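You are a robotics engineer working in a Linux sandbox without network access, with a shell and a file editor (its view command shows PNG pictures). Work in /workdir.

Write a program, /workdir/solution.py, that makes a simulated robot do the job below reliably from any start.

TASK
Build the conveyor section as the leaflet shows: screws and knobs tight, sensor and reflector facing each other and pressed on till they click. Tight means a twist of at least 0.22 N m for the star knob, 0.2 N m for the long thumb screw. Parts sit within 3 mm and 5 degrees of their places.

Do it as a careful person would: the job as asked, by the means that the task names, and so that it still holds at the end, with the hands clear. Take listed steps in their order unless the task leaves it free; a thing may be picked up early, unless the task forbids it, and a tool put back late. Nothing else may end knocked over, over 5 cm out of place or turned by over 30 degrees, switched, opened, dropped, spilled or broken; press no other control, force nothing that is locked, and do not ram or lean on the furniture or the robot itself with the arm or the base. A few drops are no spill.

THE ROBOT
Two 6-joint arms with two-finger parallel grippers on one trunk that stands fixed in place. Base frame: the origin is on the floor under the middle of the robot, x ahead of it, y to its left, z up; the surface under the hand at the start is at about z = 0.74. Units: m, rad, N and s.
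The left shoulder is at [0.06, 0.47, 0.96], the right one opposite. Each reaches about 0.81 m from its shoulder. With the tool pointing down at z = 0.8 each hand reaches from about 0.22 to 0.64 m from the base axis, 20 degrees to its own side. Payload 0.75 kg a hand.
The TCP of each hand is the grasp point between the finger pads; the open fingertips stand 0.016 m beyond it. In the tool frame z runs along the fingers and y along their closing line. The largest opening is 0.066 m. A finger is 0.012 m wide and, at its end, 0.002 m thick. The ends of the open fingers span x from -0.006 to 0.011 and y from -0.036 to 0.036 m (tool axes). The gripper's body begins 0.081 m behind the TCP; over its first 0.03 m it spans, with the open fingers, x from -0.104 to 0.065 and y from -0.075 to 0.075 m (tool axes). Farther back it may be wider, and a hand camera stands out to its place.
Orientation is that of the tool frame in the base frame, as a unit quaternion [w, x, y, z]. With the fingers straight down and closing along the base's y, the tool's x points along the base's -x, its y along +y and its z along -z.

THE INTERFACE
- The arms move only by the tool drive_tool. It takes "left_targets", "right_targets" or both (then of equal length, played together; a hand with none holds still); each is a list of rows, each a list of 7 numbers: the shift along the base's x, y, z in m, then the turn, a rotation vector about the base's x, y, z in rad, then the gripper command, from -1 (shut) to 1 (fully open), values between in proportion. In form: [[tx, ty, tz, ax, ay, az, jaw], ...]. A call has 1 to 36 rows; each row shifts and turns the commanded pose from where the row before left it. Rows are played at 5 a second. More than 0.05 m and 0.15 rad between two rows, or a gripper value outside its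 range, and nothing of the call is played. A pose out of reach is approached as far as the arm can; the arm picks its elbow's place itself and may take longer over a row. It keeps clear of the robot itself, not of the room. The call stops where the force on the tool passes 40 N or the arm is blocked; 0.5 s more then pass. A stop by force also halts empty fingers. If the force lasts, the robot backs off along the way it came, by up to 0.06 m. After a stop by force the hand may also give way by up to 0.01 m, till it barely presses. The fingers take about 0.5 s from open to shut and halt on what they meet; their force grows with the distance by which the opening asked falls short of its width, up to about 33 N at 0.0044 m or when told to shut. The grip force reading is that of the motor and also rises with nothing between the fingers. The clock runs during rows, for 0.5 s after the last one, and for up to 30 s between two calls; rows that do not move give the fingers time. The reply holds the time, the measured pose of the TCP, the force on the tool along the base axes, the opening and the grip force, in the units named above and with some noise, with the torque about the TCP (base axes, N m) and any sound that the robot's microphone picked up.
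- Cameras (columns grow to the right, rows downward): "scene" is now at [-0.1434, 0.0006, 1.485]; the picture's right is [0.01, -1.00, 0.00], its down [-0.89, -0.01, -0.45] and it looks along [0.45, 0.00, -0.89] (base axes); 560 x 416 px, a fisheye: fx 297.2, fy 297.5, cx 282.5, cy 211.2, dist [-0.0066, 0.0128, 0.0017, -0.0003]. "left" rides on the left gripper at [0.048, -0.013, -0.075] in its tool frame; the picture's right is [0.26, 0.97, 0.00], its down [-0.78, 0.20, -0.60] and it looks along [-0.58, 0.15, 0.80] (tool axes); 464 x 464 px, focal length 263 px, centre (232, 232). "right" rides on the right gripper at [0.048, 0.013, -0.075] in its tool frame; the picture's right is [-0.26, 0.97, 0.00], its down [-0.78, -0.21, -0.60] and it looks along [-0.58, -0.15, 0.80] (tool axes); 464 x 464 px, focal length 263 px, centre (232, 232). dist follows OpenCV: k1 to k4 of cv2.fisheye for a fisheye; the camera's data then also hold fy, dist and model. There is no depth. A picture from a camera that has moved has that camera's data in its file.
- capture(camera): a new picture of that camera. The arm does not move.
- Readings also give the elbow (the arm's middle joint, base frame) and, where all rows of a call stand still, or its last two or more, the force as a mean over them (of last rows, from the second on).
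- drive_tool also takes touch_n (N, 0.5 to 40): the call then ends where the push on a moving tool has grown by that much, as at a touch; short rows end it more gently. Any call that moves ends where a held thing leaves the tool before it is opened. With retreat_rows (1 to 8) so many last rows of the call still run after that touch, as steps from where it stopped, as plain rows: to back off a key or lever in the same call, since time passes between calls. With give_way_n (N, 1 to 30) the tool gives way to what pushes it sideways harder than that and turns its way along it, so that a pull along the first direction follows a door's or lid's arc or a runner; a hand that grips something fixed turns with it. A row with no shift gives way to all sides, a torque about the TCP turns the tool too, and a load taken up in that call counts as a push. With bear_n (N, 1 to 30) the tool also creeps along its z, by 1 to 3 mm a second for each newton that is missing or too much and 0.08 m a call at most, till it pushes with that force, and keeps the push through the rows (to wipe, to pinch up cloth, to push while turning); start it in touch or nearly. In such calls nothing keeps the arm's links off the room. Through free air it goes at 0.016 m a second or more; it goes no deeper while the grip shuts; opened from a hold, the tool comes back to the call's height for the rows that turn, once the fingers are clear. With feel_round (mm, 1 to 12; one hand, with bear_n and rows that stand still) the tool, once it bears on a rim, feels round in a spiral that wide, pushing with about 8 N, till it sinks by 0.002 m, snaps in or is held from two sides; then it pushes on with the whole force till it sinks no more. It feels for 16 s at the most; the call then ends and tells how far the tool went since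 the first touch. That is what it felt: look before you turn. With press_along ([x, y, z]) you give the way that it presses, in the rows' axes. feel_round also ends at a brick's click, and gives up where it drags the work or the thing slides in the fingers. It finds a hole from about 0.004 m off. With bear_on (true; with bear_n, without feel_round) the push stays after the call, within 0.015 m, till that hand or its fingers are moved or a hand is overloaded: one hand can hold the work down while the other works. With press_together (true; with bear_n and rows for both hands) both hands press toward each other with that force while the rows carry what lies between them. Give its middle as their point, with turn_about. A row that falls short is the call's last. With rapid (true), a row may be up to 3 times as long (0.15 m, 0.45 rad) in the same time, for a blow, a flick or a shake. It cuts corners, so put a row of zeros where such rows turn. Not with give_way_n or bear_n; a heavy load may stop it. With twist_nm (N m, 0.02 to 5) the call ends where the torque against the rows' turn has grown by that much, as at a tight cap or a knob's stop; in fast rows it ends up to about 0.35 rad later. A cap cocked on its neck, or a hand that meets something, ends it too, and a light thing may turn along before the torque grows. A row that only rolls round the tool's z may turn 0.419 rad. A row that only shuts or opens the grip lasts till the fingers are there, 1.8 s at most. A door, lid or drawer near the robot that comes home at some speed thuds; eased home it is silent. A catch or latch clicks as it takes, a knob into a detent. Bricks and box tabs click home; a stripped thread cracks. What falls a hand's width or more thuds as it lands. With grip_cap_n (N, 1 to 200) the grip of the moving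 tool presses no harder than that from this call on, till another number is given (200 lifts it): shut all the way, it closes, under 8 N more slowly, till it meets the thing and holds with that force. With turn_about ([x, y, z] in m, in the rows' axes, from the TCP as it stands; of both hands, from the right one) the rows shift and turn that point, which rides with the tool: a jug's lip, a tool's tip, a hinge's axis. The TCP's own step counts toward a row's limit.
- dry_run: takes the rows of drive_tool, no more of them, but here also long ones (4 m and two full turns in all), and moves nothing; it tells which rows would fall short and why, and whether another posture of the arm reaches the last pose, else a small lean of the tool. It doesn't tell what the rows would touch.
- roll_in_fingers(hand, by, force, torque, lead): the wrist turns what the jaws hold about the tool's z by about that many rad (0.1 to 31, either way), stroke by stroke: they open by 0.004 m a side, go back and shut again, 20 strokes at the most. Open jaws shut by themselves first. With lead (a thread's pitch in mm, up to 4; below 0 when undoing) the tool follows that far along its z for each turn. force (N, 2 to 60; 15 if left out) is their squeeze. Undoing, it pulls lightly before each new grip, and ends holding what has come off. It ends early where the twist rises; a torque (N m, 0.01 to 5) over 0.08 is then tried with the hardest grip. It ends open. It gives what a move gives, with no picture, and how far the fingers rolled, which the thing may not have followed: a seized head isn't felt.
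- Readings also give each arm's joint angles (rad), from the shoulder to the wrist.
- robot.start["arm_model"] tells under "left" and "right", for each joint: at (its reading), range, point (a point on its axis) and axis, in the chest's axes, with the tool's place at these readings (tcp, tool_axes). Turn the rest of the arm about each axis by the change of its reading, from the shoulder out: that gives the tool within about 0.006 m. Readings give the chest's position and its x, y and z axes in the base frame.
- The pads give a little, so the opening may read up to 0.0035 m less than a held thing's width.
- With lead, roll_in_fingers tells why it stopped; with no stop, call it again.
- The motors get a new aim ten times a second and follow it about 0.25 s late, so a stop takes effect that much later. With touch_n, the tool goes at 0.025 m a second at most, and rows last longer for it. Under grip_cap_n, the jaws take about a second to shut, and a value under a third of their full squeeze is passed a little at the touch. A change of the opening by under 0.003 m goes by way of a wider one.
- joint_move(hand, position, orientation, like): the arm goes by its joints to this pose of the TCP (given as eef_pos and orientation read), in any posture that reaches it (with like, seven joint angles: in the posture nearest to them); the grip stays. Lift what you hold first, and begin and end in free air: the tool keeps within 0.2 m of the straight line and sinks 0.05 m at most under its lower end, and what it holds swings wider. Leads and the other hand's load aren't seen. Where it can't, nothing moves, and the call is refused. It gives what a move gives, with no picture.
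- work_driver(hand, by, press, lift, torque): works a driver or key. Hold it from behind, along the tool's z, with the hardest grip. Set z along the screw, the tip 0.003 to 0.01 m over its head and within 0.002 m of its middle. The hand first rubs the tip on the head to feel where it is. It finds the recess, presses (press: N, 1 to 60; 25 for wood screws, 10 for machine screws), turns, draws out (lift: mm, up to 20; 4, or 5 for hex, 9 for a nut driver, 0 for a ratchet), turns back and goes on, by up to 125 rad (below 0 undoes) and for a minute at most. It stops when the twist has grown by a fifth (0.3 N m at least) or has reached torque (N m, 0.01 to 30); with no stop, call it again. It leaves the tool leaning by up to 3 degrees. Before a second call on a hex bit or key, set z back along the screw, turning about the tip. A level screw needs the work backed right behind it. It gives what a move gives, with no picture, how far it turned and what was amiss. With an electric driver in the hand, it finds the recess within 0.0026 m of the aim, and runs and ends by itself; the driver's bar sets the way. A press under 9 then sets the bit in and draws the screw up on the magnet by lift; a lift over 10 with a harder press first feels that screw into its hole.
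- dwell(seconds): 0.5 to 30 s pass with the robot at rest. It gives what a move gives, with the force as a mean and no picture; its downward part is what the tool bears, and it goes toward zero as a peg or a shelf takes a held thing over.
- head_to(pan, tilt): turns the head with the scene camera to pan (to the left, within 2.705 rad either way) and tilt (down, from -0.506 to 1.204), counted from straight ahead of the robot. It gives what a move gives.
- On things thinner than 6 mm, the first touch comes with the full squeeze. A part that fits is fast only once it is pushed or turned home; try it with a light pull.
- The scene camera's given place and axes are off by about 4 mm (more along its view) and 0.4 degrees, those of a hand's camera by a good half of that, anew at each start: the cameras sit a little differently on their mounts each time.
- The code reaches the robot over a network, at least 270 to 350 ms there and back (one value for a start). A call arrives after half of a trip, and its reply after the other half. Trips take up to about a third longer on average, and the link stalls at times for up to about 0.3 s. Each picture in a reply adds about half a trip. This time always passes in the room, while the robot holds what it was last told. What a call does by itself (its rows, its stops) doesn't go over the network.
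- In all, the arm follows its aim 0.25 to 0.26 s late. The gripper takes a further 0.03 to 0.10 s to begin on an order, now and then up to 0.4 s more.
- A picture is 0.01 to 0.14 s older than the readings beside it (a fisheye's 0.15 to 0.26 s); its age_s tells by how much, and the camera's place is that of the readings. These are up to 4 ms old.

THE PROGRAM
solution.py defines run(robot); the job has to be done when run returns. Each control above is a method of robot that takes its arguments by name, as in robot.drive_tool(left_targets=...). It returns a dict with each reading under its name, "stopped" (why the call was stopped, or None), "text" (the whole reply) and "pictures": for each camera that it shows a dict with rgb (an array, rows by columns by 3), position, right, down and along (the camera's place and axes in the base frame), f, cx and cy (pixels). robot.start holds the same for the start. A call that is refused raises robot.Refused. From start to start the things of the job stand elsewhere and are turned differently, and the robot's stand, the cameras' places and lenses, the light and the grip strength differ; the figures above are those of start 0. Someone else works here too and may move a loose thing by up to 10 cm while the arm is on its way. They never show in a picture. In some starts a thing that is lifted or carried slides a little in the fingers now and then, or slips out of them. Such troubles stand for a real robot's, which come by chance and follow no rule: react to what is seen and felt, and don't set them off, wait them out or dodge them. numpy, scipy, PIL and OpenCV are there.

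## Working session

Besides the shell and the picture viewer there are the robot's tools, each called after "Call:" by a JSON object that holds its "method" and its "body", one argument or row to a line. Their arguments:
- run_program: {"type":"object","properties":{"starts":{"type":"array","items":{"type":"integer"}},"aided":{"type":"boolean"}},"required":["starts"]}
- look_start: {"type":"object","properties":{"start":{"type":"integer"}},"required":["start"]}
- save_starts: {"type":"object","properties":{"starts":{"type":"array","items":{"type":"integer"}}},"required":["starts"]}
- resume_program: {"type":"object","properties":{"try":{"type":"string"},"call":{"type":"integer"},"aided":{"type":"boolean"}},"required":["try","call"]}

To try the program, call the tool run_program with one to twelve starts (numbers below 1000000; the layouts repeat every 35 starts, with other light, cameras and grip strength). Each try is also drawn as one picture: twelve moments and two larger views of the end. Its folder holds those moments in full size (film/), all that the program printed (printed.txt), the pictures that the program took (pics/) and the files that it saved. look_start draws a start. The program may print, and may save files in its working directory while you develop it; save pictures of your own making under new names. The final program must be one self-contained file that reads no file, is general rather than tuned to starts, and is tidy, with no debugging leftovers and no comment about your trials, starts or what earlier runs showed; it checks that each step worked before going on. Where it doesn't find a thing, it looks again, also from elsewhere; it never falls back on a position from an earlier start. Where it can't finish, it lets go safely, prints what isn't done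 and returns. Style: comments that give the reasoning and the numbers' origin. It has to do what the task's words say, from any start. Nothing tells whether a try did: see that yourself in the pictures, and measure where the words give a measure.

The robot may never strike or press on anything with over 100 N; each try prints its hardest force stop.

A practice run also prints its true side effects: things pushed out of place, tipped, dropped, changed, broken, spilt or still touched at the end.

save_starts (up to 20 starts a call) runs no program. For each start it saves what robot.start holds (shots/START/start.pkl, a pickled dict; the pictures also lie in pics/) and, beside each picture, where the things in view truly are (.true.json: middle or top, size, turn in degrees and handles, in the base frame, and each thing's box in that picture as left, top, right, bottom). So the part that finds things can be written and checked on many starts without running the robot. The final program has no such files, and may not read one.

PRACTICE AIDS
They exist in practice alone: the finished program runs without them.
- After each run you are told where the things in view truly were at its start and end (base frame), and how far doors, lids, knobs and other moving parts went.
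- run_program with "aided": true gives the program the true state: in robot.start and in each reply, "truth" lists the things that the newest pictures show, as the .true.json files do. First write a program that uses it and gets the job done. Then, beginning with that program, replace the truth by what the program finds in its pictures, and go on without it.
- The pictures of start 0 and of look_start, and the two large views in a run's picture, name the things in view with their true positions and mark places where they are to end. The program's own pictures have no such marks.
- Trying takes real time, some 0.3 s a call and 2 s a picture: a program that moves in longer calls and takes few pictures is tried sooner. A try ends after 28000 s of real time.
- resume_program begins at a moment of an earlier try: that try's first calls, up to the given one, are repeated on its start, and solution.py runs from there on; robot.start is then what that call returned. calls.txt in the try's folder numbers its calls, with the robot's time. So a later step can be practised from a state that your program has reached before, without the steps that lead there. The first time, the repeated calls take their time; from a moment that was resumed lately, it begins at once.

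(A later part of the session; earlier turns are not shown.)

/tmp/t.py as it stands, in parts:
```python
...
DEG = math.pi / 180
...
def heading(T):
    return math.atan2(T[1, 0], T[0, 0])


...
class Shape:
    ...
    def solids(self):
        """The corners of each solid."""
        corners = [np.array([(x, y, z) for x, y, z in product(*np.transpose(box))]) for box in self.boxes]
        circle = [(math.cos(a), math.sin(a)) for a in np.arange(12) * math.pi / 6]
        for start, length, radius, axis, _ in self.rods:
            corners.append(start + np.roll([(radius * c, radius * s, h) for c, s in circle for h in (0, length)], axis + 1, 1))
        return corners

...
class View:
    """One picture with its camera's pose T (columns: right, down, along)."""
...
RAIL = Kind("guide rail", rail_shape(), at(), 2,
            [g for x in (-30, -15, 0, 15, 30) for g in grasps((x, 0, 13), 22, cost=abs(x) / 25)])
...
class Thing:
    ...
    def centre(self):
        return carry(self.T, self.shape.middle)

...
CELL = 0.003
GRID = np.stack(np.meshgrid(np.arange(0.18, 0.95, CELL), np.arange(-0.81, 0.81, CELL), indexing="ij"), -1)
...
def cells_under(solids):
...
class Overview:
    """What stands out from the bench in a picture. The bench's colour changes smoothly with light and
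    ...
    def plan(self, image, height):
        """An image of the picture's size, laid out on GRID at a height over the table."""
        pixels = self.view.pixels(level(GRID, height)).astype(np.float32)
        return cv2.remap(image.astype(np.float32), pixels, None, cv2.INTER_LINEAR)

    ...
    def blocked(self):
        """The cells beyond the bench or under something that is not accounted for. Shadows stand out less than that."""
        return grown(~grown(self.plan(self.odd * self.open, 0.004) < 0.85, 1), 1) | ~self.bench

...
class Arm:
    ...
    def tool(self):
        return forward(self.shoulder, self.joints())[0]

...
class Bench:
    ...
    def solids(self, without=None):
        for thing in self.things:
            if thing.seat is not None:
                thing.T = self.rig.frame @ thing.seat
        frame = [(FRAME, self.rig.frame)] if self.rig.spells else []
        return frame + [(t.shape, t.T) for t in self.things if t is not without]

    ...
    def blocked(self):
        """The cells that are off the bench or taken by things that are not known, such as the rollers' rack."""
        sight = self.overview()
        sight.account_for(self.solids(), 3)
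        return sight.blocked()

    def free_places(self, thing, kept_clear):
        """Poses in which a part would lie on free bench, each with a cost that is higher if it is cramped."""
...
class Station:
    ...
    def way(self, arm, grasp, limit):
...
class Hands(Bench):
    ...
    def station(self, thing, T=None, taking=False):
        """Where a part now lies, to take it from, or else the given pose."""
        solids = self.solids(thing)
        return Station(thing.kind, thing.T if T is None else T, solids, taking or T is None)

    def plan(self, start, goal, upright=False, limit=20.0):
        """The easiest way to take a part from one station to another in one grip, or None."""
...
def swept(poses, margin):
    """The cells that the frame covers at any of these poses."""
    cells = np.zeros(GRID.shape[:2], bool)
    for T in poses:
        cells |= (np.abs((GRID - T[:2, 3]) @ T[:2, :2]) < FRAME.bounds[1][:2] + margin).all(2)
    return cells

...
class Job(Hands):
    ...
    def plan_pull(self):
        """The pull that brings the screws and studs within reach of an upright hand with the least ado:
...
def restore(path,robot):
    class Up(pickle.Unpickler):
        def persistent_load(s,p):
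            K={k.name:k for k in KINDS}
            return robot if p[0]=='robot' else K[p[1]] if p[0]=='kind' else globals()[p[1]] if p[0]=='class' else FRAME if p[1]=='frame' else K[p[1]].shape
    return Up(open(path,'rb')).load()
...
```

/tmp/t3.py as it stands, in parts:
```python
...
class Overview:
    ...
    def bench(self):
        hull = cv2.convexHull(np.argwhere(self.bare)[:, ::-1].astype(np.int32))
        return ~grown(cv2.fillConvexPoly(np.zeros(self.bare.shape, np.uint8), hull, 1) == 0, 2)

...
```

```bash
cd /workdir; cat > dev/z1.py <<'E'
import json,sys
from PIL import Image
class R:
    n=0
run_='/workdir/runs/041_start1081/'
job=restore(run_+'ck174.pkl',R())
def scene(f):
    d=json.load(open(f+'.json')); d['rgb']=np.array(Image.open(f+'.png').convert('RGB'))
    v=View(d); v.T=job.head_fix@v.T; return Overview(v)
job.overview=lambda *a: scene(run_+'pics/212_scene')
rail=[t for t in job.things if t.kind is RAIL and t.centre[1]<0.5][0]
print([(t.name,t.centre[:2]) for t in job.things])
st=job.station(rail)
for arm in job.arms:
    ws=[(w.cost,g.lean,g.tool[0,3]) for g in RAIL.grasps if (w:=st.way(arm,g,20))]
    print(arm.side,sorted(ws)[:4])
arm,grasp,poses,in_way=job.plan_pull()
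pl=job.free_places(rail,swept(poses,0.02)); print(len(pl))
for c,T in pl[::max(1,len(pl)//20)]: print(c,T[:2,3],heading(T)/DEG)
im=np.zeros(GRID.shape[:2]+(3,),np.uint8); im[job.blocked()]=(0,0,160); im[cells_under(job.solids())]=(255,255,255); im[...,1][swept(poses,0.02)]=128
for c,T in pl: im[tuple(((T[:2,3]-GRID[0,0])/CELL).astype(int))]=(0,255,255)
cv2.imwrite('/workdir/dev/m.png',cv2.resize(im[::-1,::-1],None,fx=2,fy=2,interpolation=0))
E
cat src/p*.py dev/dbg.py dev/z1.py > /tmp/t.py; OMP_NUM_THREADS=1 python3 /tmp/t.py 2>&1 | grep -v lead; cat dev/o2.py
```

```text
[('leaflet', array([0.77, 0.17])), ('guide rail', array([0.46, 0.36])), ('roller', array([0.57, 0.48])), ('guide rail', array([0.42, 0.6 ])), ('star knob', array([ 0.29, -0.04])), ('end stop', array([ 0.6 , -0.23])), ('wooden block', array([ 0.46, -0.21])), ('light sensor', array([ 0.65, -0.1 ])), ('thumb screw', array([ 0.46, -0.3 ])), ('roller', array([0.52, 0.48])), ('roller', array([0.47, 0.49])), ('roller', array([0.42, 0.49])), ('roller', array([0.37, 0.49])), ('roller', array([0.32, 0.49])), ('thumb screw', array([ 0.48, -0.08])), ('reflector', array([ 0.34, -0.05])), ('star knob', array([ 0.33, -0.26]))]
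left [(np.float64(0.0031016849395415617), 0, np.float64(-0.033)), (np.float64(0.0033155269661191214), 0, np.float64(-0.018)), (np.float64(0.03214730550505773), 6, np.float64(-0.034028850318781355)), (np.float64(0.03228258550630757), 6, np.float64(-0.019028850318781355))]
right []
pull 9.9 left [ 0.08 -0.08  0.04] [0.51 0.14] to [0.41 0.15] -104 (np.float64(2.309540629572072), np.float64(-0.01222381047698895)) ['guide rail']
7805
0.1 [ 0.41 -0.47] 0.0
0.0 [ 0.64 -0.43] 0.0
0.0 [ 0.47 -0.43] 10.0
0.0 [ 0.71 -0.36] 10.0
0.0 [ 0.61 -0.34] 20.0
0.1 [ 0.45 -0.4 ] 29.999999999999996
0.0 [ 0.78 -0.32] 29.999999999999996
0.0 [ 0.77 -0.21] 40.0
0.0 [ 0.77 -0.35] 50.0
0.0 [ 0.76 -0.3 ] 59.99999999999999
0.0 [ 0.74 -0.22] 70.0
0.0 [ 0.73 -0.33] 80.0
0.1 [ 0.69 -0.24] 90.0
0.1 [ 0.92 -0.31] 90.0
0.1 [ 0.9  -0.31] 100.0
0.0 [ 0.72 -0.33] 119.99999999999999
0.0 [ 0.78 -0.26] 130.0
0.0 [ 0.49 -0.4 ] 150.0
0.0 [ 0.6  -0.41] 160.0
0.0 [ 0.51 -0.37] 170.0
0.0 [ 0.78 -0.21] 170.0
exec(open('dev/off.py').read().split("if __name__")[0])
import time
OUT=[]
def say(*a):
    if a[0] in('shift','plan','pull','TROUBLE') or str(a[0]).startswith('   lead'): OUT.append(a)
def checkpoint(*a): pass
for S in map(int,sys.argv[1:]):
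    job,b=offline(S); OUT.clear()
    if S in (11,17,25,12,14,28):
        F=job.rig.frame; bench=(GRID[...,0]>max(F[0,3]-0.29,0.24))&(np.abs(GRID[...,1]-F[1,3])<0.62); job.top=bench; job.blocked=lambda bench=bench: ~bench
    blk=job.things[-1]
    if any(clearance(carry(t.T,t.shape.skin)+0.02*EZ,[(blk.shape,raised(blk.T,.02))])<0.008 for t in job.things[:-2]): job.things.pop()
    a=picture(job,'%d'%S); t0=time.time(); N=[0]
    def pick(thing,plan):
        tilt=math.asin(abs((thing.T@plan.approach)[2,1]))/DEG
        if tilt>13: OUT.append(('tilt','%s %.0f/%.0f'%(thing.name.split()[-1],tilt,plan.opening/MM)))
        plan.arm.thing=thing; plan.arm.held=inv(plan.grasp.tool); plan.arm.grip_width=plan.grasp.width; thing.seat=None; N[0]+=1; job.busy=plan.arm
    def set_down(arm,tool,goal,on_frame): arm.thing.T=goal; arm.thing.seat=inv(job.rig.frame)@goal if on_frame else None; arm.thing=None
    def pull(arm,grasp,poses): job.rig.spells[-1]['pose']=poses[-1]
    def put(arm,thing,seat,entry): thing.seat=seat.copy(); thing.T=job.rig.frame@seat; arm.thing=None
    job.pick=pick; job.set_down=set_down; job.pull=pull; job.inspect=job.check_stop=lambda *a:None; job.shows_holes=lambda *a:True; job.drop_in=job.lay_stop=job.stand_screw=job.start_knob=job.press_on=put
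    job.tighten=lambda p: setattr(job.fitted[p.name],'tight',True); job.catch_thread=lambda p: setattr(job.fitted[p.name],'caught',True); job.use=lambda a:None
    def rec(): raise SystemError
    job.recover=rec
    import io,contextlib
    try:
        with contextlib.redirect_stdout(io.StringIO()): job.work()
    except SystemError: pass
    lead=[o for o in OUT if str(o[0]).startswith('   lead')]
    print(S,'carries',N[0],'t %.0f'%(time.time()-t0),lead[-1][0].strip() if lead else '',lead[-1][1] if lead else '','| shifts:',' '.join(o[1].split()[-1]+('*' if float(o[5])>4 else '') for o in OUT if o[0]=='shift'),'| hard:',' '.join('%s %s/%s'%(o[1].split()[-1],o[3],o[4]) for o in OUT if o[0]=='plan' and float(o[3])>3.5),'| tilt:',' '.join(o[1] for o in OUT if o[0]=='tilt'),[str(o[1:]) for o in OUT if o[0]=='TROUBLE'] or '',flush=True)
    cv2.imwrite('/tmp/lay%02d.png'%S,np.hstack([a,picture(job)]))
```

View /workdir/dev/m.png

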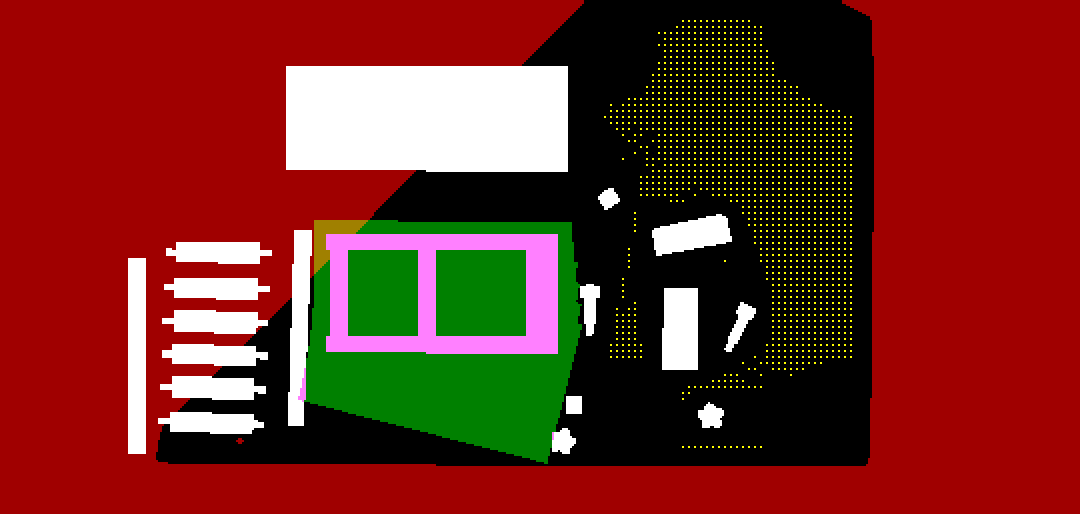

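```bash
cd /workdir; cat > dev/z2.py <<'E'
import json,sys,glob
from PIL import Image
class R:
    n=0
tiles=[]
for run_ in sorted(glob.glob('/workdir/runs/041_*'))+sorted(glob.glob('/workdir/runs/038_*'))+sorted(glob.glob('/workdir/runs/033_*')):
    cks=sorted(glob.glob(run_+'/ck*.pkl'),key=lambda f:int(f.split('ck')[-1][:-4]))
    try: job=restore(cks[1],R())
    except Exception as e: print(run_,e); continue
    def scene(f):
        d=json.load(open(f+'.json')); d['rgb']=np.array(Image.open(f+'.png').convert('RGB'))
        v=View(d); v.T=job.head_fix@v.T; return Overview(v)
    fs=[f[:-4] for f in sorted(glob.glob(run_+'/pics/*_scene.png'))][1:]
    fs=fs[::max(1,len(fs)//6)]
    im=None; ar=[]
    for f in fs:
        s=scene(f)
        if im is None: im=np.dstack([s.plan(s.view.rgb[...,k],0) for k in (2,1,0)]).astype(np.uint8).copy()
        cs,_=cv2.findContours(s.bench.astype(np.uint8),cv2.RETR_LIST,cv2.CHAIN_APPROX_SIMPLE); cv2.drawContours(im,cs,-1,(0,0,255),2); ar.append(s.bench.sum()//1000)
    im=cv2.resize(im[::-1,::-1],None,fx=0.6,fy=0.6,interpolation=cv2.INTER_AREA); cv2.putText(im,run_[-4:],(5,15),0,0.5,(0,255,255),1); tiles.append(im)
    print(run_[-4:],ar)
while len(tiles)%5: tiles.append(tiles[0]*0)
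cv2.imwrite('/workdir/dev/m.png',np.vstack([np.hstack(tiles[k:k+5]) for k in range(0,len(tiles),5)]))
E
cat src/p*.py dev/dbg.py dev/z2.py > /tmp/t.py; time OMP_NUM_THREADS=1 python3 /tmp/t.py 2>&1 | sed 's/np.int64//g' | tr '\n' ' '
```

```text
1054 [(96), (96), (96), (96), (96), (96), (96), (96)] 1055 [(98), (98), (98), (98), (98), (98), (98)] 1056 [(99), (99), (99), (99), (99), (99), (99), (99), (99), (99)] 1059 [(97), (95), (97), (95), (95), (95), (96), (95), (95)] 1060 [(92), (92), (92), (92), (92), (92), (92), (92), (92), (92), (92)] 1061 [(97), (97), (97), (97), (97), (97), (97), (97), (97)] 1062 [(92), (92), (92), (92), (92), (92), (92), (92), (92), (92), (92)] 1063 [(96), (96), (96), (96), (96), (96), (96), (96)] 1070 [(91), (91), (91), (91), (91), (91), (91), (91)] 1081 [(99), (99), (59), (59), (59), (59), (59)] 1086 [(99), (99), (99), (99), (99), (99)] 1092 [(89), (89), (89), (89), (89), (89), (89), (89)] 1044 [(91), (91), (91), (91), (91), (91)] 1045 [(97), (98), (97), (98), (97), (97), (98)] 1046 [(99), (99), (99), (99), (99), (99), (99), (99), (99), (99), (99)] 1047 [(96), (95), (96), (95), (95), (96), (96), (95), (96)] 1048 [(98), (98), (98), (98), (98), (98), (98)] 1049 [(91), (91), (91), (91), (90), (91), (91), (91)] 1050 [(96), (96), (96), (96), (96), (96)] 1051 [(97), (97), (97), (97), (97), (97), (97), (97), (97), (97)] 1052 [(100), (100), (100), (100), (100), (100), (99)] 1053 [(99), (99), (99), (99), (99), (99), (99)] 1057 [(91), (91), (91), (91), (91), (91), (91)] 1058 [(93), (93), (93), (93), (93), (93)] 1031 [(98), (98), (98), (98), (98), (98)] 1032 [(97), (97), (97), (97), (97), (97), (97), (96), (97)] 1033 [(100), (100), (100), (100), (101), (99), (100)] 1034 [(98), (98), (98), (98), (98), (98), (98), (98), (98)] 1036 [(98), (98), (98), (98),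 (99), (99)] 1037 [(99), (99), (99), (99), (99), (99), (99), (99), (99), (99)] 1038 [(98), (99), (99), (98), (98), (99), (98), (98)] 1039 [(99), (99), (99), (99), (99), (99), (99), (99), (99), (99)] 1040 [(97), (97), (98), (97), (97), (97), (97), (97)] 1041 [(98), (98), (98), (98), (98), (98), (98), (98), (98)] 1042 [(101), (101), (101), (101), (100), (101), (101), (100), (101), (100)] 1043 [(97), (97), (97), (97), (97), (97), (97), (97), (97)] 
real	1m12.138s
user	1m4.906s
sys	0m3.966s
```

View /workdir/dev/m.png

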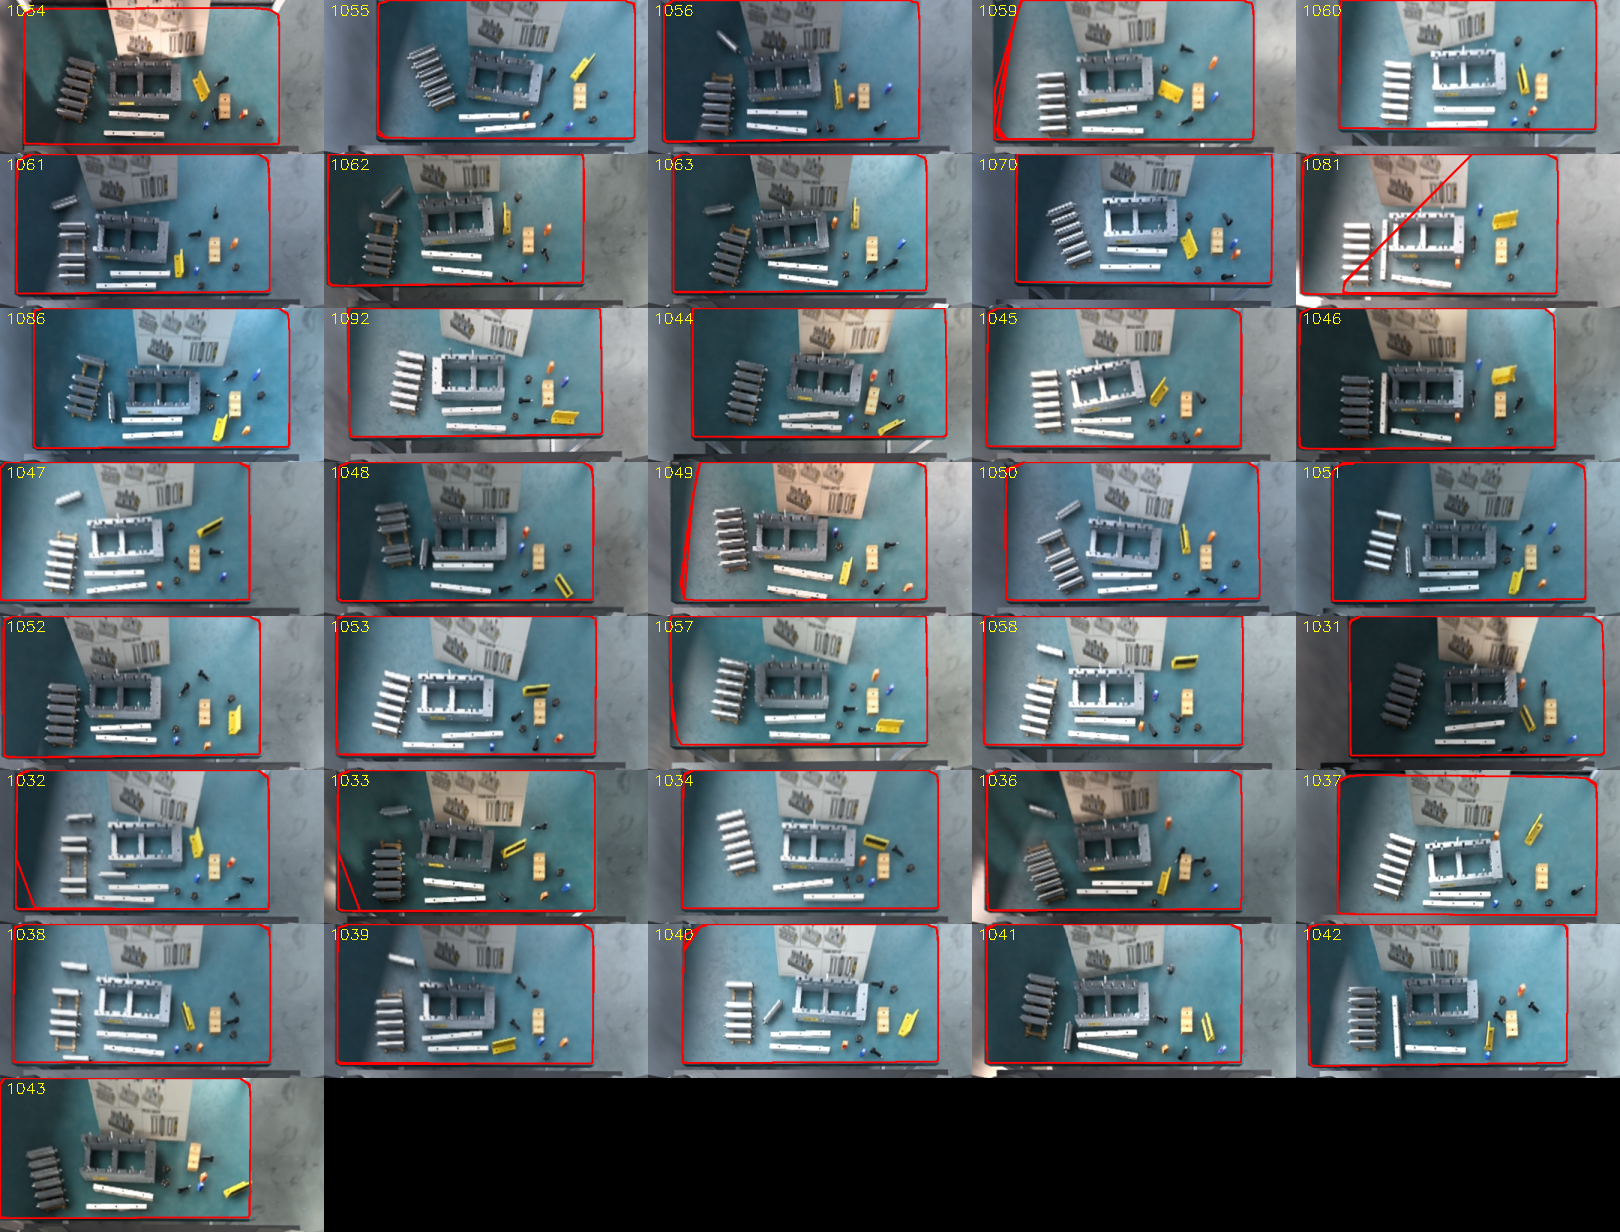

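```bash
cd /workdir; awk '/fitting the end stop/{f=1} /starting the far thumb/{f=0} f' runs/041_start1092/log.txt | grep -v "merit\|guess\|stock\|slid?" | cut -c1-130
```

```text
== checkpoint 280 fitting the end stop t=626
 634.9 p90 end stop right score 0.78 n 262 [ 0.4  0.6 -0.6  0.   0.  -0.1]
shift end stop [0.57 0.   0.74] 0 right 6.44 52
 651.0 p91 end stop right score 0.62 n 167 [-0.  -0.2  0.2  0.1  0.5 -0.1]
  grip 11.4 of 12.0 [ 0.6  1.3 -0.8  0.3 -0.1  0.2]
 661.4 p92 held end stop right score 0.58 n 119 [-0.8  0.4  0.1  0.2  0.8 -0. ]
TROUBLE fitting the end stop the end stop cannot be brought there as it now sits in the fingers 
   tug 6.2 8 [ 4.1  3.1 -5.9]
 674.0 p93 held end stop right score 0.62 n 119 [-0.8  0.4 -0.   0.2  0.5 -0.2]
  set down [ 0.2  0.6 -0.3 -0.2  0.4 -0.3]
== checkpoint 314 fitting the end stop t=684
 689.2 p94 end stop right score 0.78 n 258 [ 1.4 -0.3 -0.5 -0.  -0.1  0.3]
shift end stop [0.57 0.   0.74] 0 right 6.43 52
 705.5 p95 end stop right score 0.59 n 165 [-0.2 -0.8  0.2 -0.   0.3 -0.2]
  grip 11.5 of 12.0 [ 0.1  0.1  0.  -0.1  0.   0. ]
 716.0 p96 held end stop right score 0.59 n 145 [-0.7  0.2 -0.1  0.1  0.5  0.2]
 725.4 p97 held end stop right score 0.60 n 116 [ 1.  -1.1 -0.5 -0.3 -0.6 -0.3]
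  set down [ 1.6  0.9 -0.4 -0.2 -0.7 -0.6]
 746.3 p98 end stop left score 0.55 n 241 [ 2.2 -1.7 -0.6  0.1 -0.5 -0.2]
plan end stop left 4.88 -30 35
 751.5 p99 end stop left score 0.63 n 205 [-0.2  0.9  0.4 -0.1  0.  -0. ]
  grip 11.3 of 12.0 [ 0.6 -0.   0.7 -0.1 -0.   0.2]
 763.3 p100 held end stop left score 0.53 n 139 [-1.5  0.4 -3.5 -0.   0.2  0.2]
 769.7 p101 held end stop left score 0.49 n 139 [-0.1 -0.  -0.1 -0.   0.   0.1]
 769.7 p102 frame left score 0.69 n 49 [-0.1 -0.8  0.3  0.1  0.   0. ]
  align [ -0.8   1.2 -10.1   0.7   0.3  -0.1] lean 30
 773.1 p103 held end stop left score 0.48 n 139 [-0.1 -0.  -0.1 -0.   0.1  0.1]
 773.1 p104 frame left score 0.69 n 36 [-0.  -0.3  0.2  0.   0.   0. ]
  align [-0.1  0.8 -6.6  0.2  0.  -0.2] lean 30
   peck 0 [0. 0.] [ 3.7 -1.4  1.7 -0.6 -1.1 -0. ]
   peck 1 [0. 0.] [ 1.2 -0.7  1.8 -0.3 -1.  -0. ]
   peck 2 [0. 0.] [ 1.5 -1.2  1.8 -0.6 -1.  -0.2]
   peck 3 [0. 0.] [ 0.8  0.8  1.6 -0.5 -1.   0.1]
   peck 4 [0. 0.] [ 0.1 -0.9  1.4 -0.2 -1.  -0.2]
   peck 5 [0. 0.] [ 0.6 -0.7  1.4 -0.5 -1.  -0.1]
   peck 6 [0. 0.] [-0.2  1.9  1.7 -0.3 -0.9  0.3]
   peck 7 [0. 0.] [ 0.6 -0.6  1.2 -0.4 -1.1 -0.4]
 806.3 p105 frame left score 0.55 n 525 [ 1.   0.5  0.4  0.  -0.2  0.1]
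 806.3 p106 seated end stop left score 0.64 n 240 [ 2.  -0.1  0.2  0.1  0.1 -0.4]
  stop off 2.0
  nudge [ 1.1 -0.3  0.5 -0.  -0.4 -0.1] [-2.   0.1  0.   0.  -0.   0.4]
   peck 0 [0. 0.] [ 2.5 -1.  -0.2 -0.2 -0.6 -0.2]
   peck 1 [0. 0.] [ 1.  -1.1 -0.3 -0.1 -0.9 -0.1]
   peck 2 [0. 0.] [ 2.1 -0.3 -0.5 -0.4 -1.  -0. ]
   peck 3 [0. 0.] [ 0.4 -1.4 -0.5 -0.4 -0.8 -0.1]
   peck 4 [0. 0.] [-0.   0.1 -0.6 -0.4 -0.8  0. ]
 844.0 p107 frame left score 0.56 n 524 [-0.1  0.2  0.3  0.1 -0.1  0. ]
 844.0 p108 seated end stop left score 0.61 n 258 [ 0.2 -0.3  0.3  0.2  0.1 -0. ]
  stop off 0.4
== checkpoint 393 fitting the far thumb screw t=844
 846.3 p109 frame left score 0.55 n 496 [ 0.2 -0.1  0.4  0.  -0.2 -0. ]
 846.3 p110 seated end stop left score 0.64 n 241 [ 0.  -0.3  0.1  0.1  0.1 -0.2]
  stop off 0.8
 856.0 p111 thumb screw right score 0.61 n 154 [ 2.1  1.5 -0.5  0.1  0.   0.1]
shift thumb screw [ 0.34 -0.07  0.74] -90 right 0.44 83
 880.3 p112 thumb screw right score 0.61 n 132 [0.2 0.9 0.  0.9 0.1 0.2]
  grip 24.2 of 25.0 [ 0.1  1.1  1.4 -0.1 -0.1  0.3]
 889.9 p113 held thumb screw right score 0.72 n 92 [-1.4  0.  -0.1  0.1  0.  -1.2]
 898.0 p114 held thumb screw right score 0.73 n 92 [ 1.3 -0.1 -0.3 -0.1 -0.  -1.1]
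  set down [-0.3  0.2  0.9  0.   0.1  0. ]
 920.4 p115 thumb screw left score 0.39 n 155 [ 5.2 -0.5 -1.1  0.2 -0.  -0.1]
plan thumb screw left 12.19 -100 32
 924.7 p116 thumb screw left score 0.53 n 115 [ 0.5 -0.6 -1.2 -0.6  0.  -0.3]
  grip 25.0 of 25.0 [-0.5  0.1  0.6 -0.1  0.2 -0.1]
TROUBLE fitting the far thumb screw the thumb screw slipped out of the fingers 
== checkpoint 442 fitting the far thumb screw t=955
 966.6 p118 frame left score 0.55 n 510 [-0.   0.   0.2  0.1 -0.2  0. ]
 966.6 p119 seated end stop left score 0.61 n 249 [-0.   0.2  0.2  0.2  0.1  0.1]
  stop off 0.5
 977.2 p120 thumb screw right score 0.69 n 141 [ 0.3  0.2 -0.2  0.4  0.1  0.1]
shift thumb screw [ 0.34 -0.07  0.74] -90 right 2.74 94
1000.1 p121 thumb screw right score 0.58 n 145 [-0.8 -0.6  0.  -1.7 -0.3 -0.2]
  grip 12.8 of 14.0 [-1.3  0.3 -0.8  0.1  0.1 -0.2]
1010.7 p122 held thumb screw right score 0.56 n 84 [-0.3  0.3  0.1 -0.1 -0.  -0.4]
1013.0 p123 held thumb screw right score 0.54 n 84 [-0.2  0.3  0.1 -0.1  0.  -0.3]
  set down [ 0.   1.3 -0.3  0.2 -0.1  0.1]
1034.5 p124 thumb screw left score 0.40 n 154 [ 5.2 -0.6 -1.   0.2  0.   0.2]
plan thumb screw left 12.06 -100 32
1038.6 p125 thumb screw left score 0.53 n 109 [ 0.3 -0.4 -1.  -0.4 -0.  -0. ]
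  grip 25.1 of 25.0 [-1.1 -1.5  1.3 -0.4  0.4  0.1]
1047.1 p126 held thumb screw left score 0.63 n 103 [ 2.2 -1.8 -4.8 -2.5 -0.2 -0.9]
1055.3 p127 held thumb screw left score 0.42 n 104 [ 0.4  0.1 -0.4 -0.  -0.   0. ]
1055.3 p128 frame left score 0.39 n 71 [ 0.6 -0.1  0.7 -0.1 -0.4  0.1]
1063.3 p129 held thumb screw left score 0.49 n 102 [-0.1  0.5  0.2  0.1  0.1 -0.1]
1063.3 p130 frame left score 0.63 n 451 [-0.3 -0.2 -0.2  0.1 -0.1 -0.1]
1071.6 p131 held thumb screw left score 0.41 n 105 [ 0.4  0.1 -0.6  0.1  0.1  0. ]
1071.6 p132 frame left score 0.42 n 69 [ 0.5 -0.1  0.7 -0.  -0.3  0. ]
  align [ -0.8  -0.5 -12.2  -0.4  -0.2  -0.1] lean 97
1075.1 p133 held thumb screw left score 0.41 n 105 [ 0.4  0.1 -0.6  0.   0.1  0. ]
1075.1 p134 frame left score 0.42 n 67 [ 0.1 -0.1  0.4  0.  -0.2  0. ]
  align [ -1.4  -0.5 -12.   -0.4   0.4  -0.1] lean 97
   peck 0 [0. 0.] [ 1.   0.8  8.6 -0.7 -0.4 -0.2]
1082.0 p135 held thumb screw left score 0.43 n 104 [-0.1  0.4 -0.5 -0.1  0.7 -0.1]
   peck 1 [ 0.   -1.25] [ 0.8 -0.7  8.7 -0.7 -0.5 -0.5]
1089.0 p136 held thumb screw left score 0.40 n 107 [-0.2 -0.   0.   0.1  0.2 -0. ]
   peck 2 [0.   1.25] [ 0.7  2.   8.8 -0.5 -0.1 -0.5]
1093.6 p137 held thumb screw left score 0.40 n 107 [-0.2 -0.   0.   0.1  0.3 -0. ]
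   peck 3 [-1.25  0.  ] [-0.2  1.3  8.6 -0.6 -0.  -0.3]
1100.4 p138 held thumb screw left score 0.42 n 106 [-0.3  0.   0.   0.1  0.3 -0. ]
   peck 4 [1.25 0.  ] [ 1.8  1.1  8.7 -0.8 -0.2 -0.4]
1107.2 p139 held thumb screw left score 0.41 n 107 [-0.2  0.   0.1  0.1  0.3 -0. ]
   peck 5 [-1.25 -1.25] [-0.9 -0.6  8.7 -0.7 -0.5 -0.3]
1111.8 p140 held thumb screw left score 0.42 n 107 [-0.1 -0.   0.1  0.1  0.2 -0. ]
1116.4 p141 held thumb screw left score 0.42 n 106 [-0.2  0.   0.   0.1  0.3 -0. ]
1116.4 p142 frame left score 0.52 n 55 [ 0.4  0.1  0.2 -0.  -0.1  0. ]
  align [ -0.2  -0.7 -15.4  -0.4   0.3   0. ] lean 97
1120.2 p143 held thumb screw left score 0.41 n 107 [-0.2  0.   0.1  0.1  0.3 -0. ]
1120.2 p144 frame left score 0.41 n 57 [-0.1  0.   0.2 -0.  -0.1  0. ]
  align [ -0.2  -0.4 -12.7  -0.1   0.1  -0. ] lean 97
   peck 0 [0. 0.] [ 0.3  1.1  8.9 -0.8 -0.3 -0.2]
1127.3 p145 held thumb screw left score 0.42 n 107 [-0.1 -0.   0.1  0.   0.2 -0. ]
   peck 1 [-0.75 -1.25] [-0.7 -0.9  8.9 -0.7 -0.4 -0.3]
1131.8 p146 held thumb screw left score 0.43 n 107 [-0.1 -0.1  0.1  0.   0.2 -0. ]
   peck 2 [0.75 1.25] [ 1.2  2.5  9.  -1.1 -0.1 -0.4]
1138.8 p147 held thumb screw left score 0.43 n 107 [-0.1 -0.   0.1  0.1  0.2 -0. ]
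   peck 3 [ 1.25 -0.75] [ 0.7 -0.   8.9 -0.9 -0.2 -0.1]
1144.6 p148 held thumb screw left score 0.43 n 107 [-0.1 -0.   0.1  0.   0.2 -0. ]
   peck 4 [-1.25  0.75] [-0.8  1.5  9.  -1.  -0.1 -0.4]
1151.7 p149 held thumb screw left score 0.41 n 107 [-0.1 -0.   0.1  0.1  0.2 -0. ]
   peck 5 [-2.  -0.5] [-1.2  0.3  9.  -0.4 -0.3 -0.3]
1158.7 p150 held thumb screw left score 0.41 n 107 [-0.1 -0.   0.1  0.   0.2 -0. ]
   peck 6 [2.  0.5] [ 2.2  0.7  9.2 -0.5 -0.2 -0.4]
1164.8 p151 held thumb screw left score 0.40 n 107 [-0.1 -0.1  0.1  0.   0.2 -0. ]
TROUBLE fitting the far thumb screw the thumb screw would not go into its place 
   tug 4.2 5.5 [ 4.5 -0.3 -5.9]
1186.3 p152 held thumb screw left score 0.56 n 103 [-0.5 -0.2 -0.4  0.   0.1  0.2]
  set down [ -1.5   0.8  -4.4  -3.1 -17.    2.9]
== checkpoint 574 fitting the far thumb screw t=1197
1200.8 p153 frame left score 0.57 n 534 [ 0.2  0.5  0.1  0.1 -0.2  0.1]
1200.8 p154 seated end stop left score 0.65 n 252 [ 0.3 -0.3  0.1  0.1  0.1 -0. ]
  stop off 0.9
1211.8 p155 thumb screw right score 0.70 n 149 [-4.9  3.8  0.4  0.6  0.   1.1]
plan thumb screw left 11.47 -100 37
1239.3 p156 thumb screw left score 0.53 n 106 [ 1.8 -1.4 -0.9 -0.9 -0.  -0.2]
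  grip 24.9 of 25.0 [ 0.6 -1.4 -0.3 -0.4 -0.1  0.1]
1250.3 p157 held thumb screw left score 0.60 n 99 [ 1.   0.9 -0.1  0.1 -0.1 -0.4]
1258.6 p158 held thumb screw left score 0.41 n 99 [ 0.8 -0.2 -0.5  0.  -0.3  0.1]
1258.6 p159 frame left score 0.47 n 46 [ 0.  -0.   0.2  0.  -0.1 -0. ]
  align [ -0.2  -0.6 -13.4  -0.7  -0.1  -0.1] lean 100
1262.0 p160 held thumb screw left score 0.43 n 99 [ 0.7 -0.3 -0.5 -0.  -0.3  0. ]
1262.0 p161 frame left score 0.36 n 49 [-0.3 -0.   0.2  0.1 -0.2  0. ]
1270.3 p162 held thumb screw left score 0.50 n 101 [ 0.4  1.2 -1.8 -0.3 -0.3 -0.5]
1270.3 p163 frame left score 0.63 n 456 [-0.3 -0.4 -0.1  0.1 -0.1 -0.1]
1278.8 p164 held thumb screw left score 0.44 n 102 [-0.1  0.3 -0.2  0.1  0.4 -0. ]
1278.8 p165 frame left score 0.47 n 50 [ 0.  -0.   0.1  0.  -0.  -0. ]
  align [  0.4  -0.6 -13.2  -0.7  -0.6  -0. ] lean 99
1282.3 p166 held thumb screw left score 0.43 n 103 [-0.1  0.3 -0.2  0.1  0.4 -0.1]
1282.3 p167 frame left score 0.40 n 51 [ 0.1 -0.   0.2  0.1 -0.1 -0. ]
  align [ -0.5  -0.4 -11.5  -0.3   0.2  -0.1] lean 99
   peck 0 [0. 0.] [ 0.9  0.6  8.3 -0.6 -0.5 -0.2]
1286.9 p168 held thumb screw left score 0.40 n 103 [ 0.3  0.   0.2 -0.1  0.   0. ]
   peck 1 [ 0.   -1.25] [ 0.5 -1.   8.8 -0.3 -0.5 -0.2]
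1293.8 p169 held thumb screw left score 0.40 n 103 [ 0.2  0.   0.2 -0.1  0.   0. ]
   peck 2 [0.   1.25] [ 0.2  2.3  8.8 -0.6 -0.1 -0.3]
1299.5 p170 held thumb screw left score 0.45 n 106 [-1.1 -4.1  0.9 -3.6  1.2  0.1]
   peck 3 [-1.25  0.  ] [-1.1  0.9  9.1 -0.5 -0.3 -0.5]
1306.3 p171 held thumb screw left score 0.44 n 112 [-0.9 -0.8 -0.1  0.7  0.9 -0.1]
   peck 4 [1.25 0.  ] [ 1.7  0.8  9.2 -0.5 -0.4 -0.2]
1313.2 p172 held thumb screw left score 0.44 n 116 [-0.  -0.5  0.1  0.8 -0.2  0. ]
   peck 5 [-1.25 -1.25] [ 0.8 -0.1  9.1 -0.6 -0.6 -0.1]
1319.9 p173 held thumb screw left score 0.42 n 116 [ 0.1 -0.   0.1  0.  -0.   0. ]
1326.7 p174 held thumb screw left score 0.44 n 116 [ 0.2 -0.1  0.1 -0.  -0.2  0. ]
1326.7 p175 frame left score 0.46 n 59 [ 0.2 -0.2  0.3 -0.  -0.2  0.1]
  align [ -2.4  -0.3 -15.3   0.1   0.3  -0.1] lean 97
1330.0 p176 held thumb screw left score 0.43 n 116 [ 0.2 -0.   0.1 -0.  -0.2  0. ]
1330.0 p177 frame left score 0.45 n 62 [-0.1 -0.1  0.1  0.  -0.   0. ]
  align [ -0.5  -0.4 -13.3   0.1   0.2   0.1] lean 97
   peck 0 [0. 0.] [ 1.2  1.4  9.5 -1.1 -0.  -0.3]
1336.9 p178 held thumb screw left score 0.43 n 116 [-0.  -0.2  0.3  0.1 -0.1  0. ]
   peck 1 [-0.75 -1.25] [-0.3 -0.4  9.3 -0.9  0.1 -0.2]
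1343.5 p179 held thumb screw left score 0.41 n 116 [-0.   0.   0.1  0.  -0.  -0. ]
   peck 2 [0.75 1.25] [ 0.8  2.1  9.7 -1.  -0.  -0.4]
1350.3 p180 held thumb screw left score 0.42 n 116 [-0.1  0.1  0.1  0.1  0.1 -0. ]
   peck 3 [ 1.25 -0.75] [ 1.  -0.5  9.6 -1.  -0.2 -0.5]
1355.9 p181 held thumb screw left score 0.41 n 116 [-0.1  0.   0.1  0.   0.  -0. ]
   peck 4 [-1.25  0.75] [-1.1  0.6  9.6 -0.6  0.  -0.2]
1362.5 p182 held thumb screw left score 0.43 n 116 [-0.2  0.1  0.3  0.1  0.1 -0. ]
   peck 5 [-2.  -0.5] [-1.3  0.6  9.8 -0.8 -0.1 -0.3]
1369.4 p183 held thumb screw left score 0.40 n 116 [ 0.1  0.1 -0.3 -0.  -0.1  0. ]
   peck 6 [2.  0.5] [ 2.3  0.7  9.  -0.6 -0.3 -0.4]
1376.2 p184 held thumb screw left score 0.41 n 116 [ 0.1  0.  -0.2 -0.  -0.1  0. ]
TROUBLE fitting the far thumb screw the thumb screw would not go into its place 
   tug 4.2 5.5 [ 4.8  1.1 -5.8]
1396.3 p185 held thumb screw left score 0.59 n 104 [-2.6  0.8  4.   1.8  0.3  0.9]
  set down [ -0.8  -0.6  -4.2  -1.9 -12.    2.9]
== checkpoint 694 fitting the far thumb screw t=1407
1410.5 p186 frame left score 0.55 n 515 [ 0.2  0.3  0.3  0.  -0.2  0. ]
1410.5 p187 seated end stop left score 0.66 n 259 [ 1.3 -0.2  0.1 -0.1  0.  -0.1]
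  stop off 2.1
1421.4 p188 thumb screw right score 0.68 n 149 [-6.   4.4  0.6  0.6  0.   2.3]
plan thumb screw left 10.96 -100 37
1447.3 p189 thumb screw left score 0.54 n 108 [ 1.8 -1.3 -0.9 -1.1 -0.1 -0.3]
  grip 24.8 of 25.0 [ 1.2 -0.8 -0.7 -0.1  0.   0. ]
1457.6 p190 held thumb screw left score 0.59 n 99 [ 1.   0.8  0.1  0.2 -0.2 -0.5]
1465.7 p191 held thumb screw left score 0.45 n 98 [ 0.8 -0.2 -0.3  0.1 -0.1  0. ]
1465.7 p192 frame left score 0.38 n 33 [ 0.   0.   0.1  0.1 -0.1 -0. ]
  align [ -0.5  -0.3 -13.6  -0.6  -0.    0.3] lean 100
1469.0 p193 held thumb screw left score 0.42 n 98 [ 0.8 -0.2 -0.3  0.  -0.1  0. ]
1469.0 p194 frame left score 0.36 n 43 [-0.3 -0.   0.2  0.1 -0.2 -0. ]
1477.3 p195 held thumb screw left score 0.44 n 100 [ 0.3  0.9 -0.4 -0.  -0.  -0.3]
1477.3 p196 frame left score 0.64 n 446 [-0.3 -0.1 -0.1  0.1 -0.1 -0.1]
1485.8 p197 held thumb screw left score 0.48 n 100 [ 0.7 -0.2 -0.5  0.1 -0.1  0. ]
1485.8 p198 frame left score 0.43 n 31 [ 0. -0. -0.  0.  0. -0.]
  align [ -0.3  -1.  -14.   -0.7  -0.    0.1] lean 100
1489.4 p199 held thumb screw left score 0.49 n 100 [ 0.7 -0.2 -0.5  0.1 -0.1  0. ]
1489.4 p200 frame left score 0.37 n 33 [ 0.4  0.   0.1  0.   0.  -0. ]
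  align [ -0.8  -0.4 -12.2  -0.1   0.2  -0.3] lean 100
   peck 0 [0. 0.] [ 0.7  0.8  8.4 -0.7 -0.5 -0.2]
1495.3 p201 held thumb screw left score 0.45 n 99 [-0.4  1.4 -1.   0.6  0.1 -0.1]
   peck 1 [ 0.   -1.25] [-1.3 -1.9  0.9  0.2  0.2  0.1]
  down [-0.4  1.4  0.  -0.4  0.1 -0.2] [-6.6  1.1  5.7]
  drawn [-1.81  1.    0.  ] [ 0.5  0.5  0.3 -0.2 -0.4 -0.2]
```

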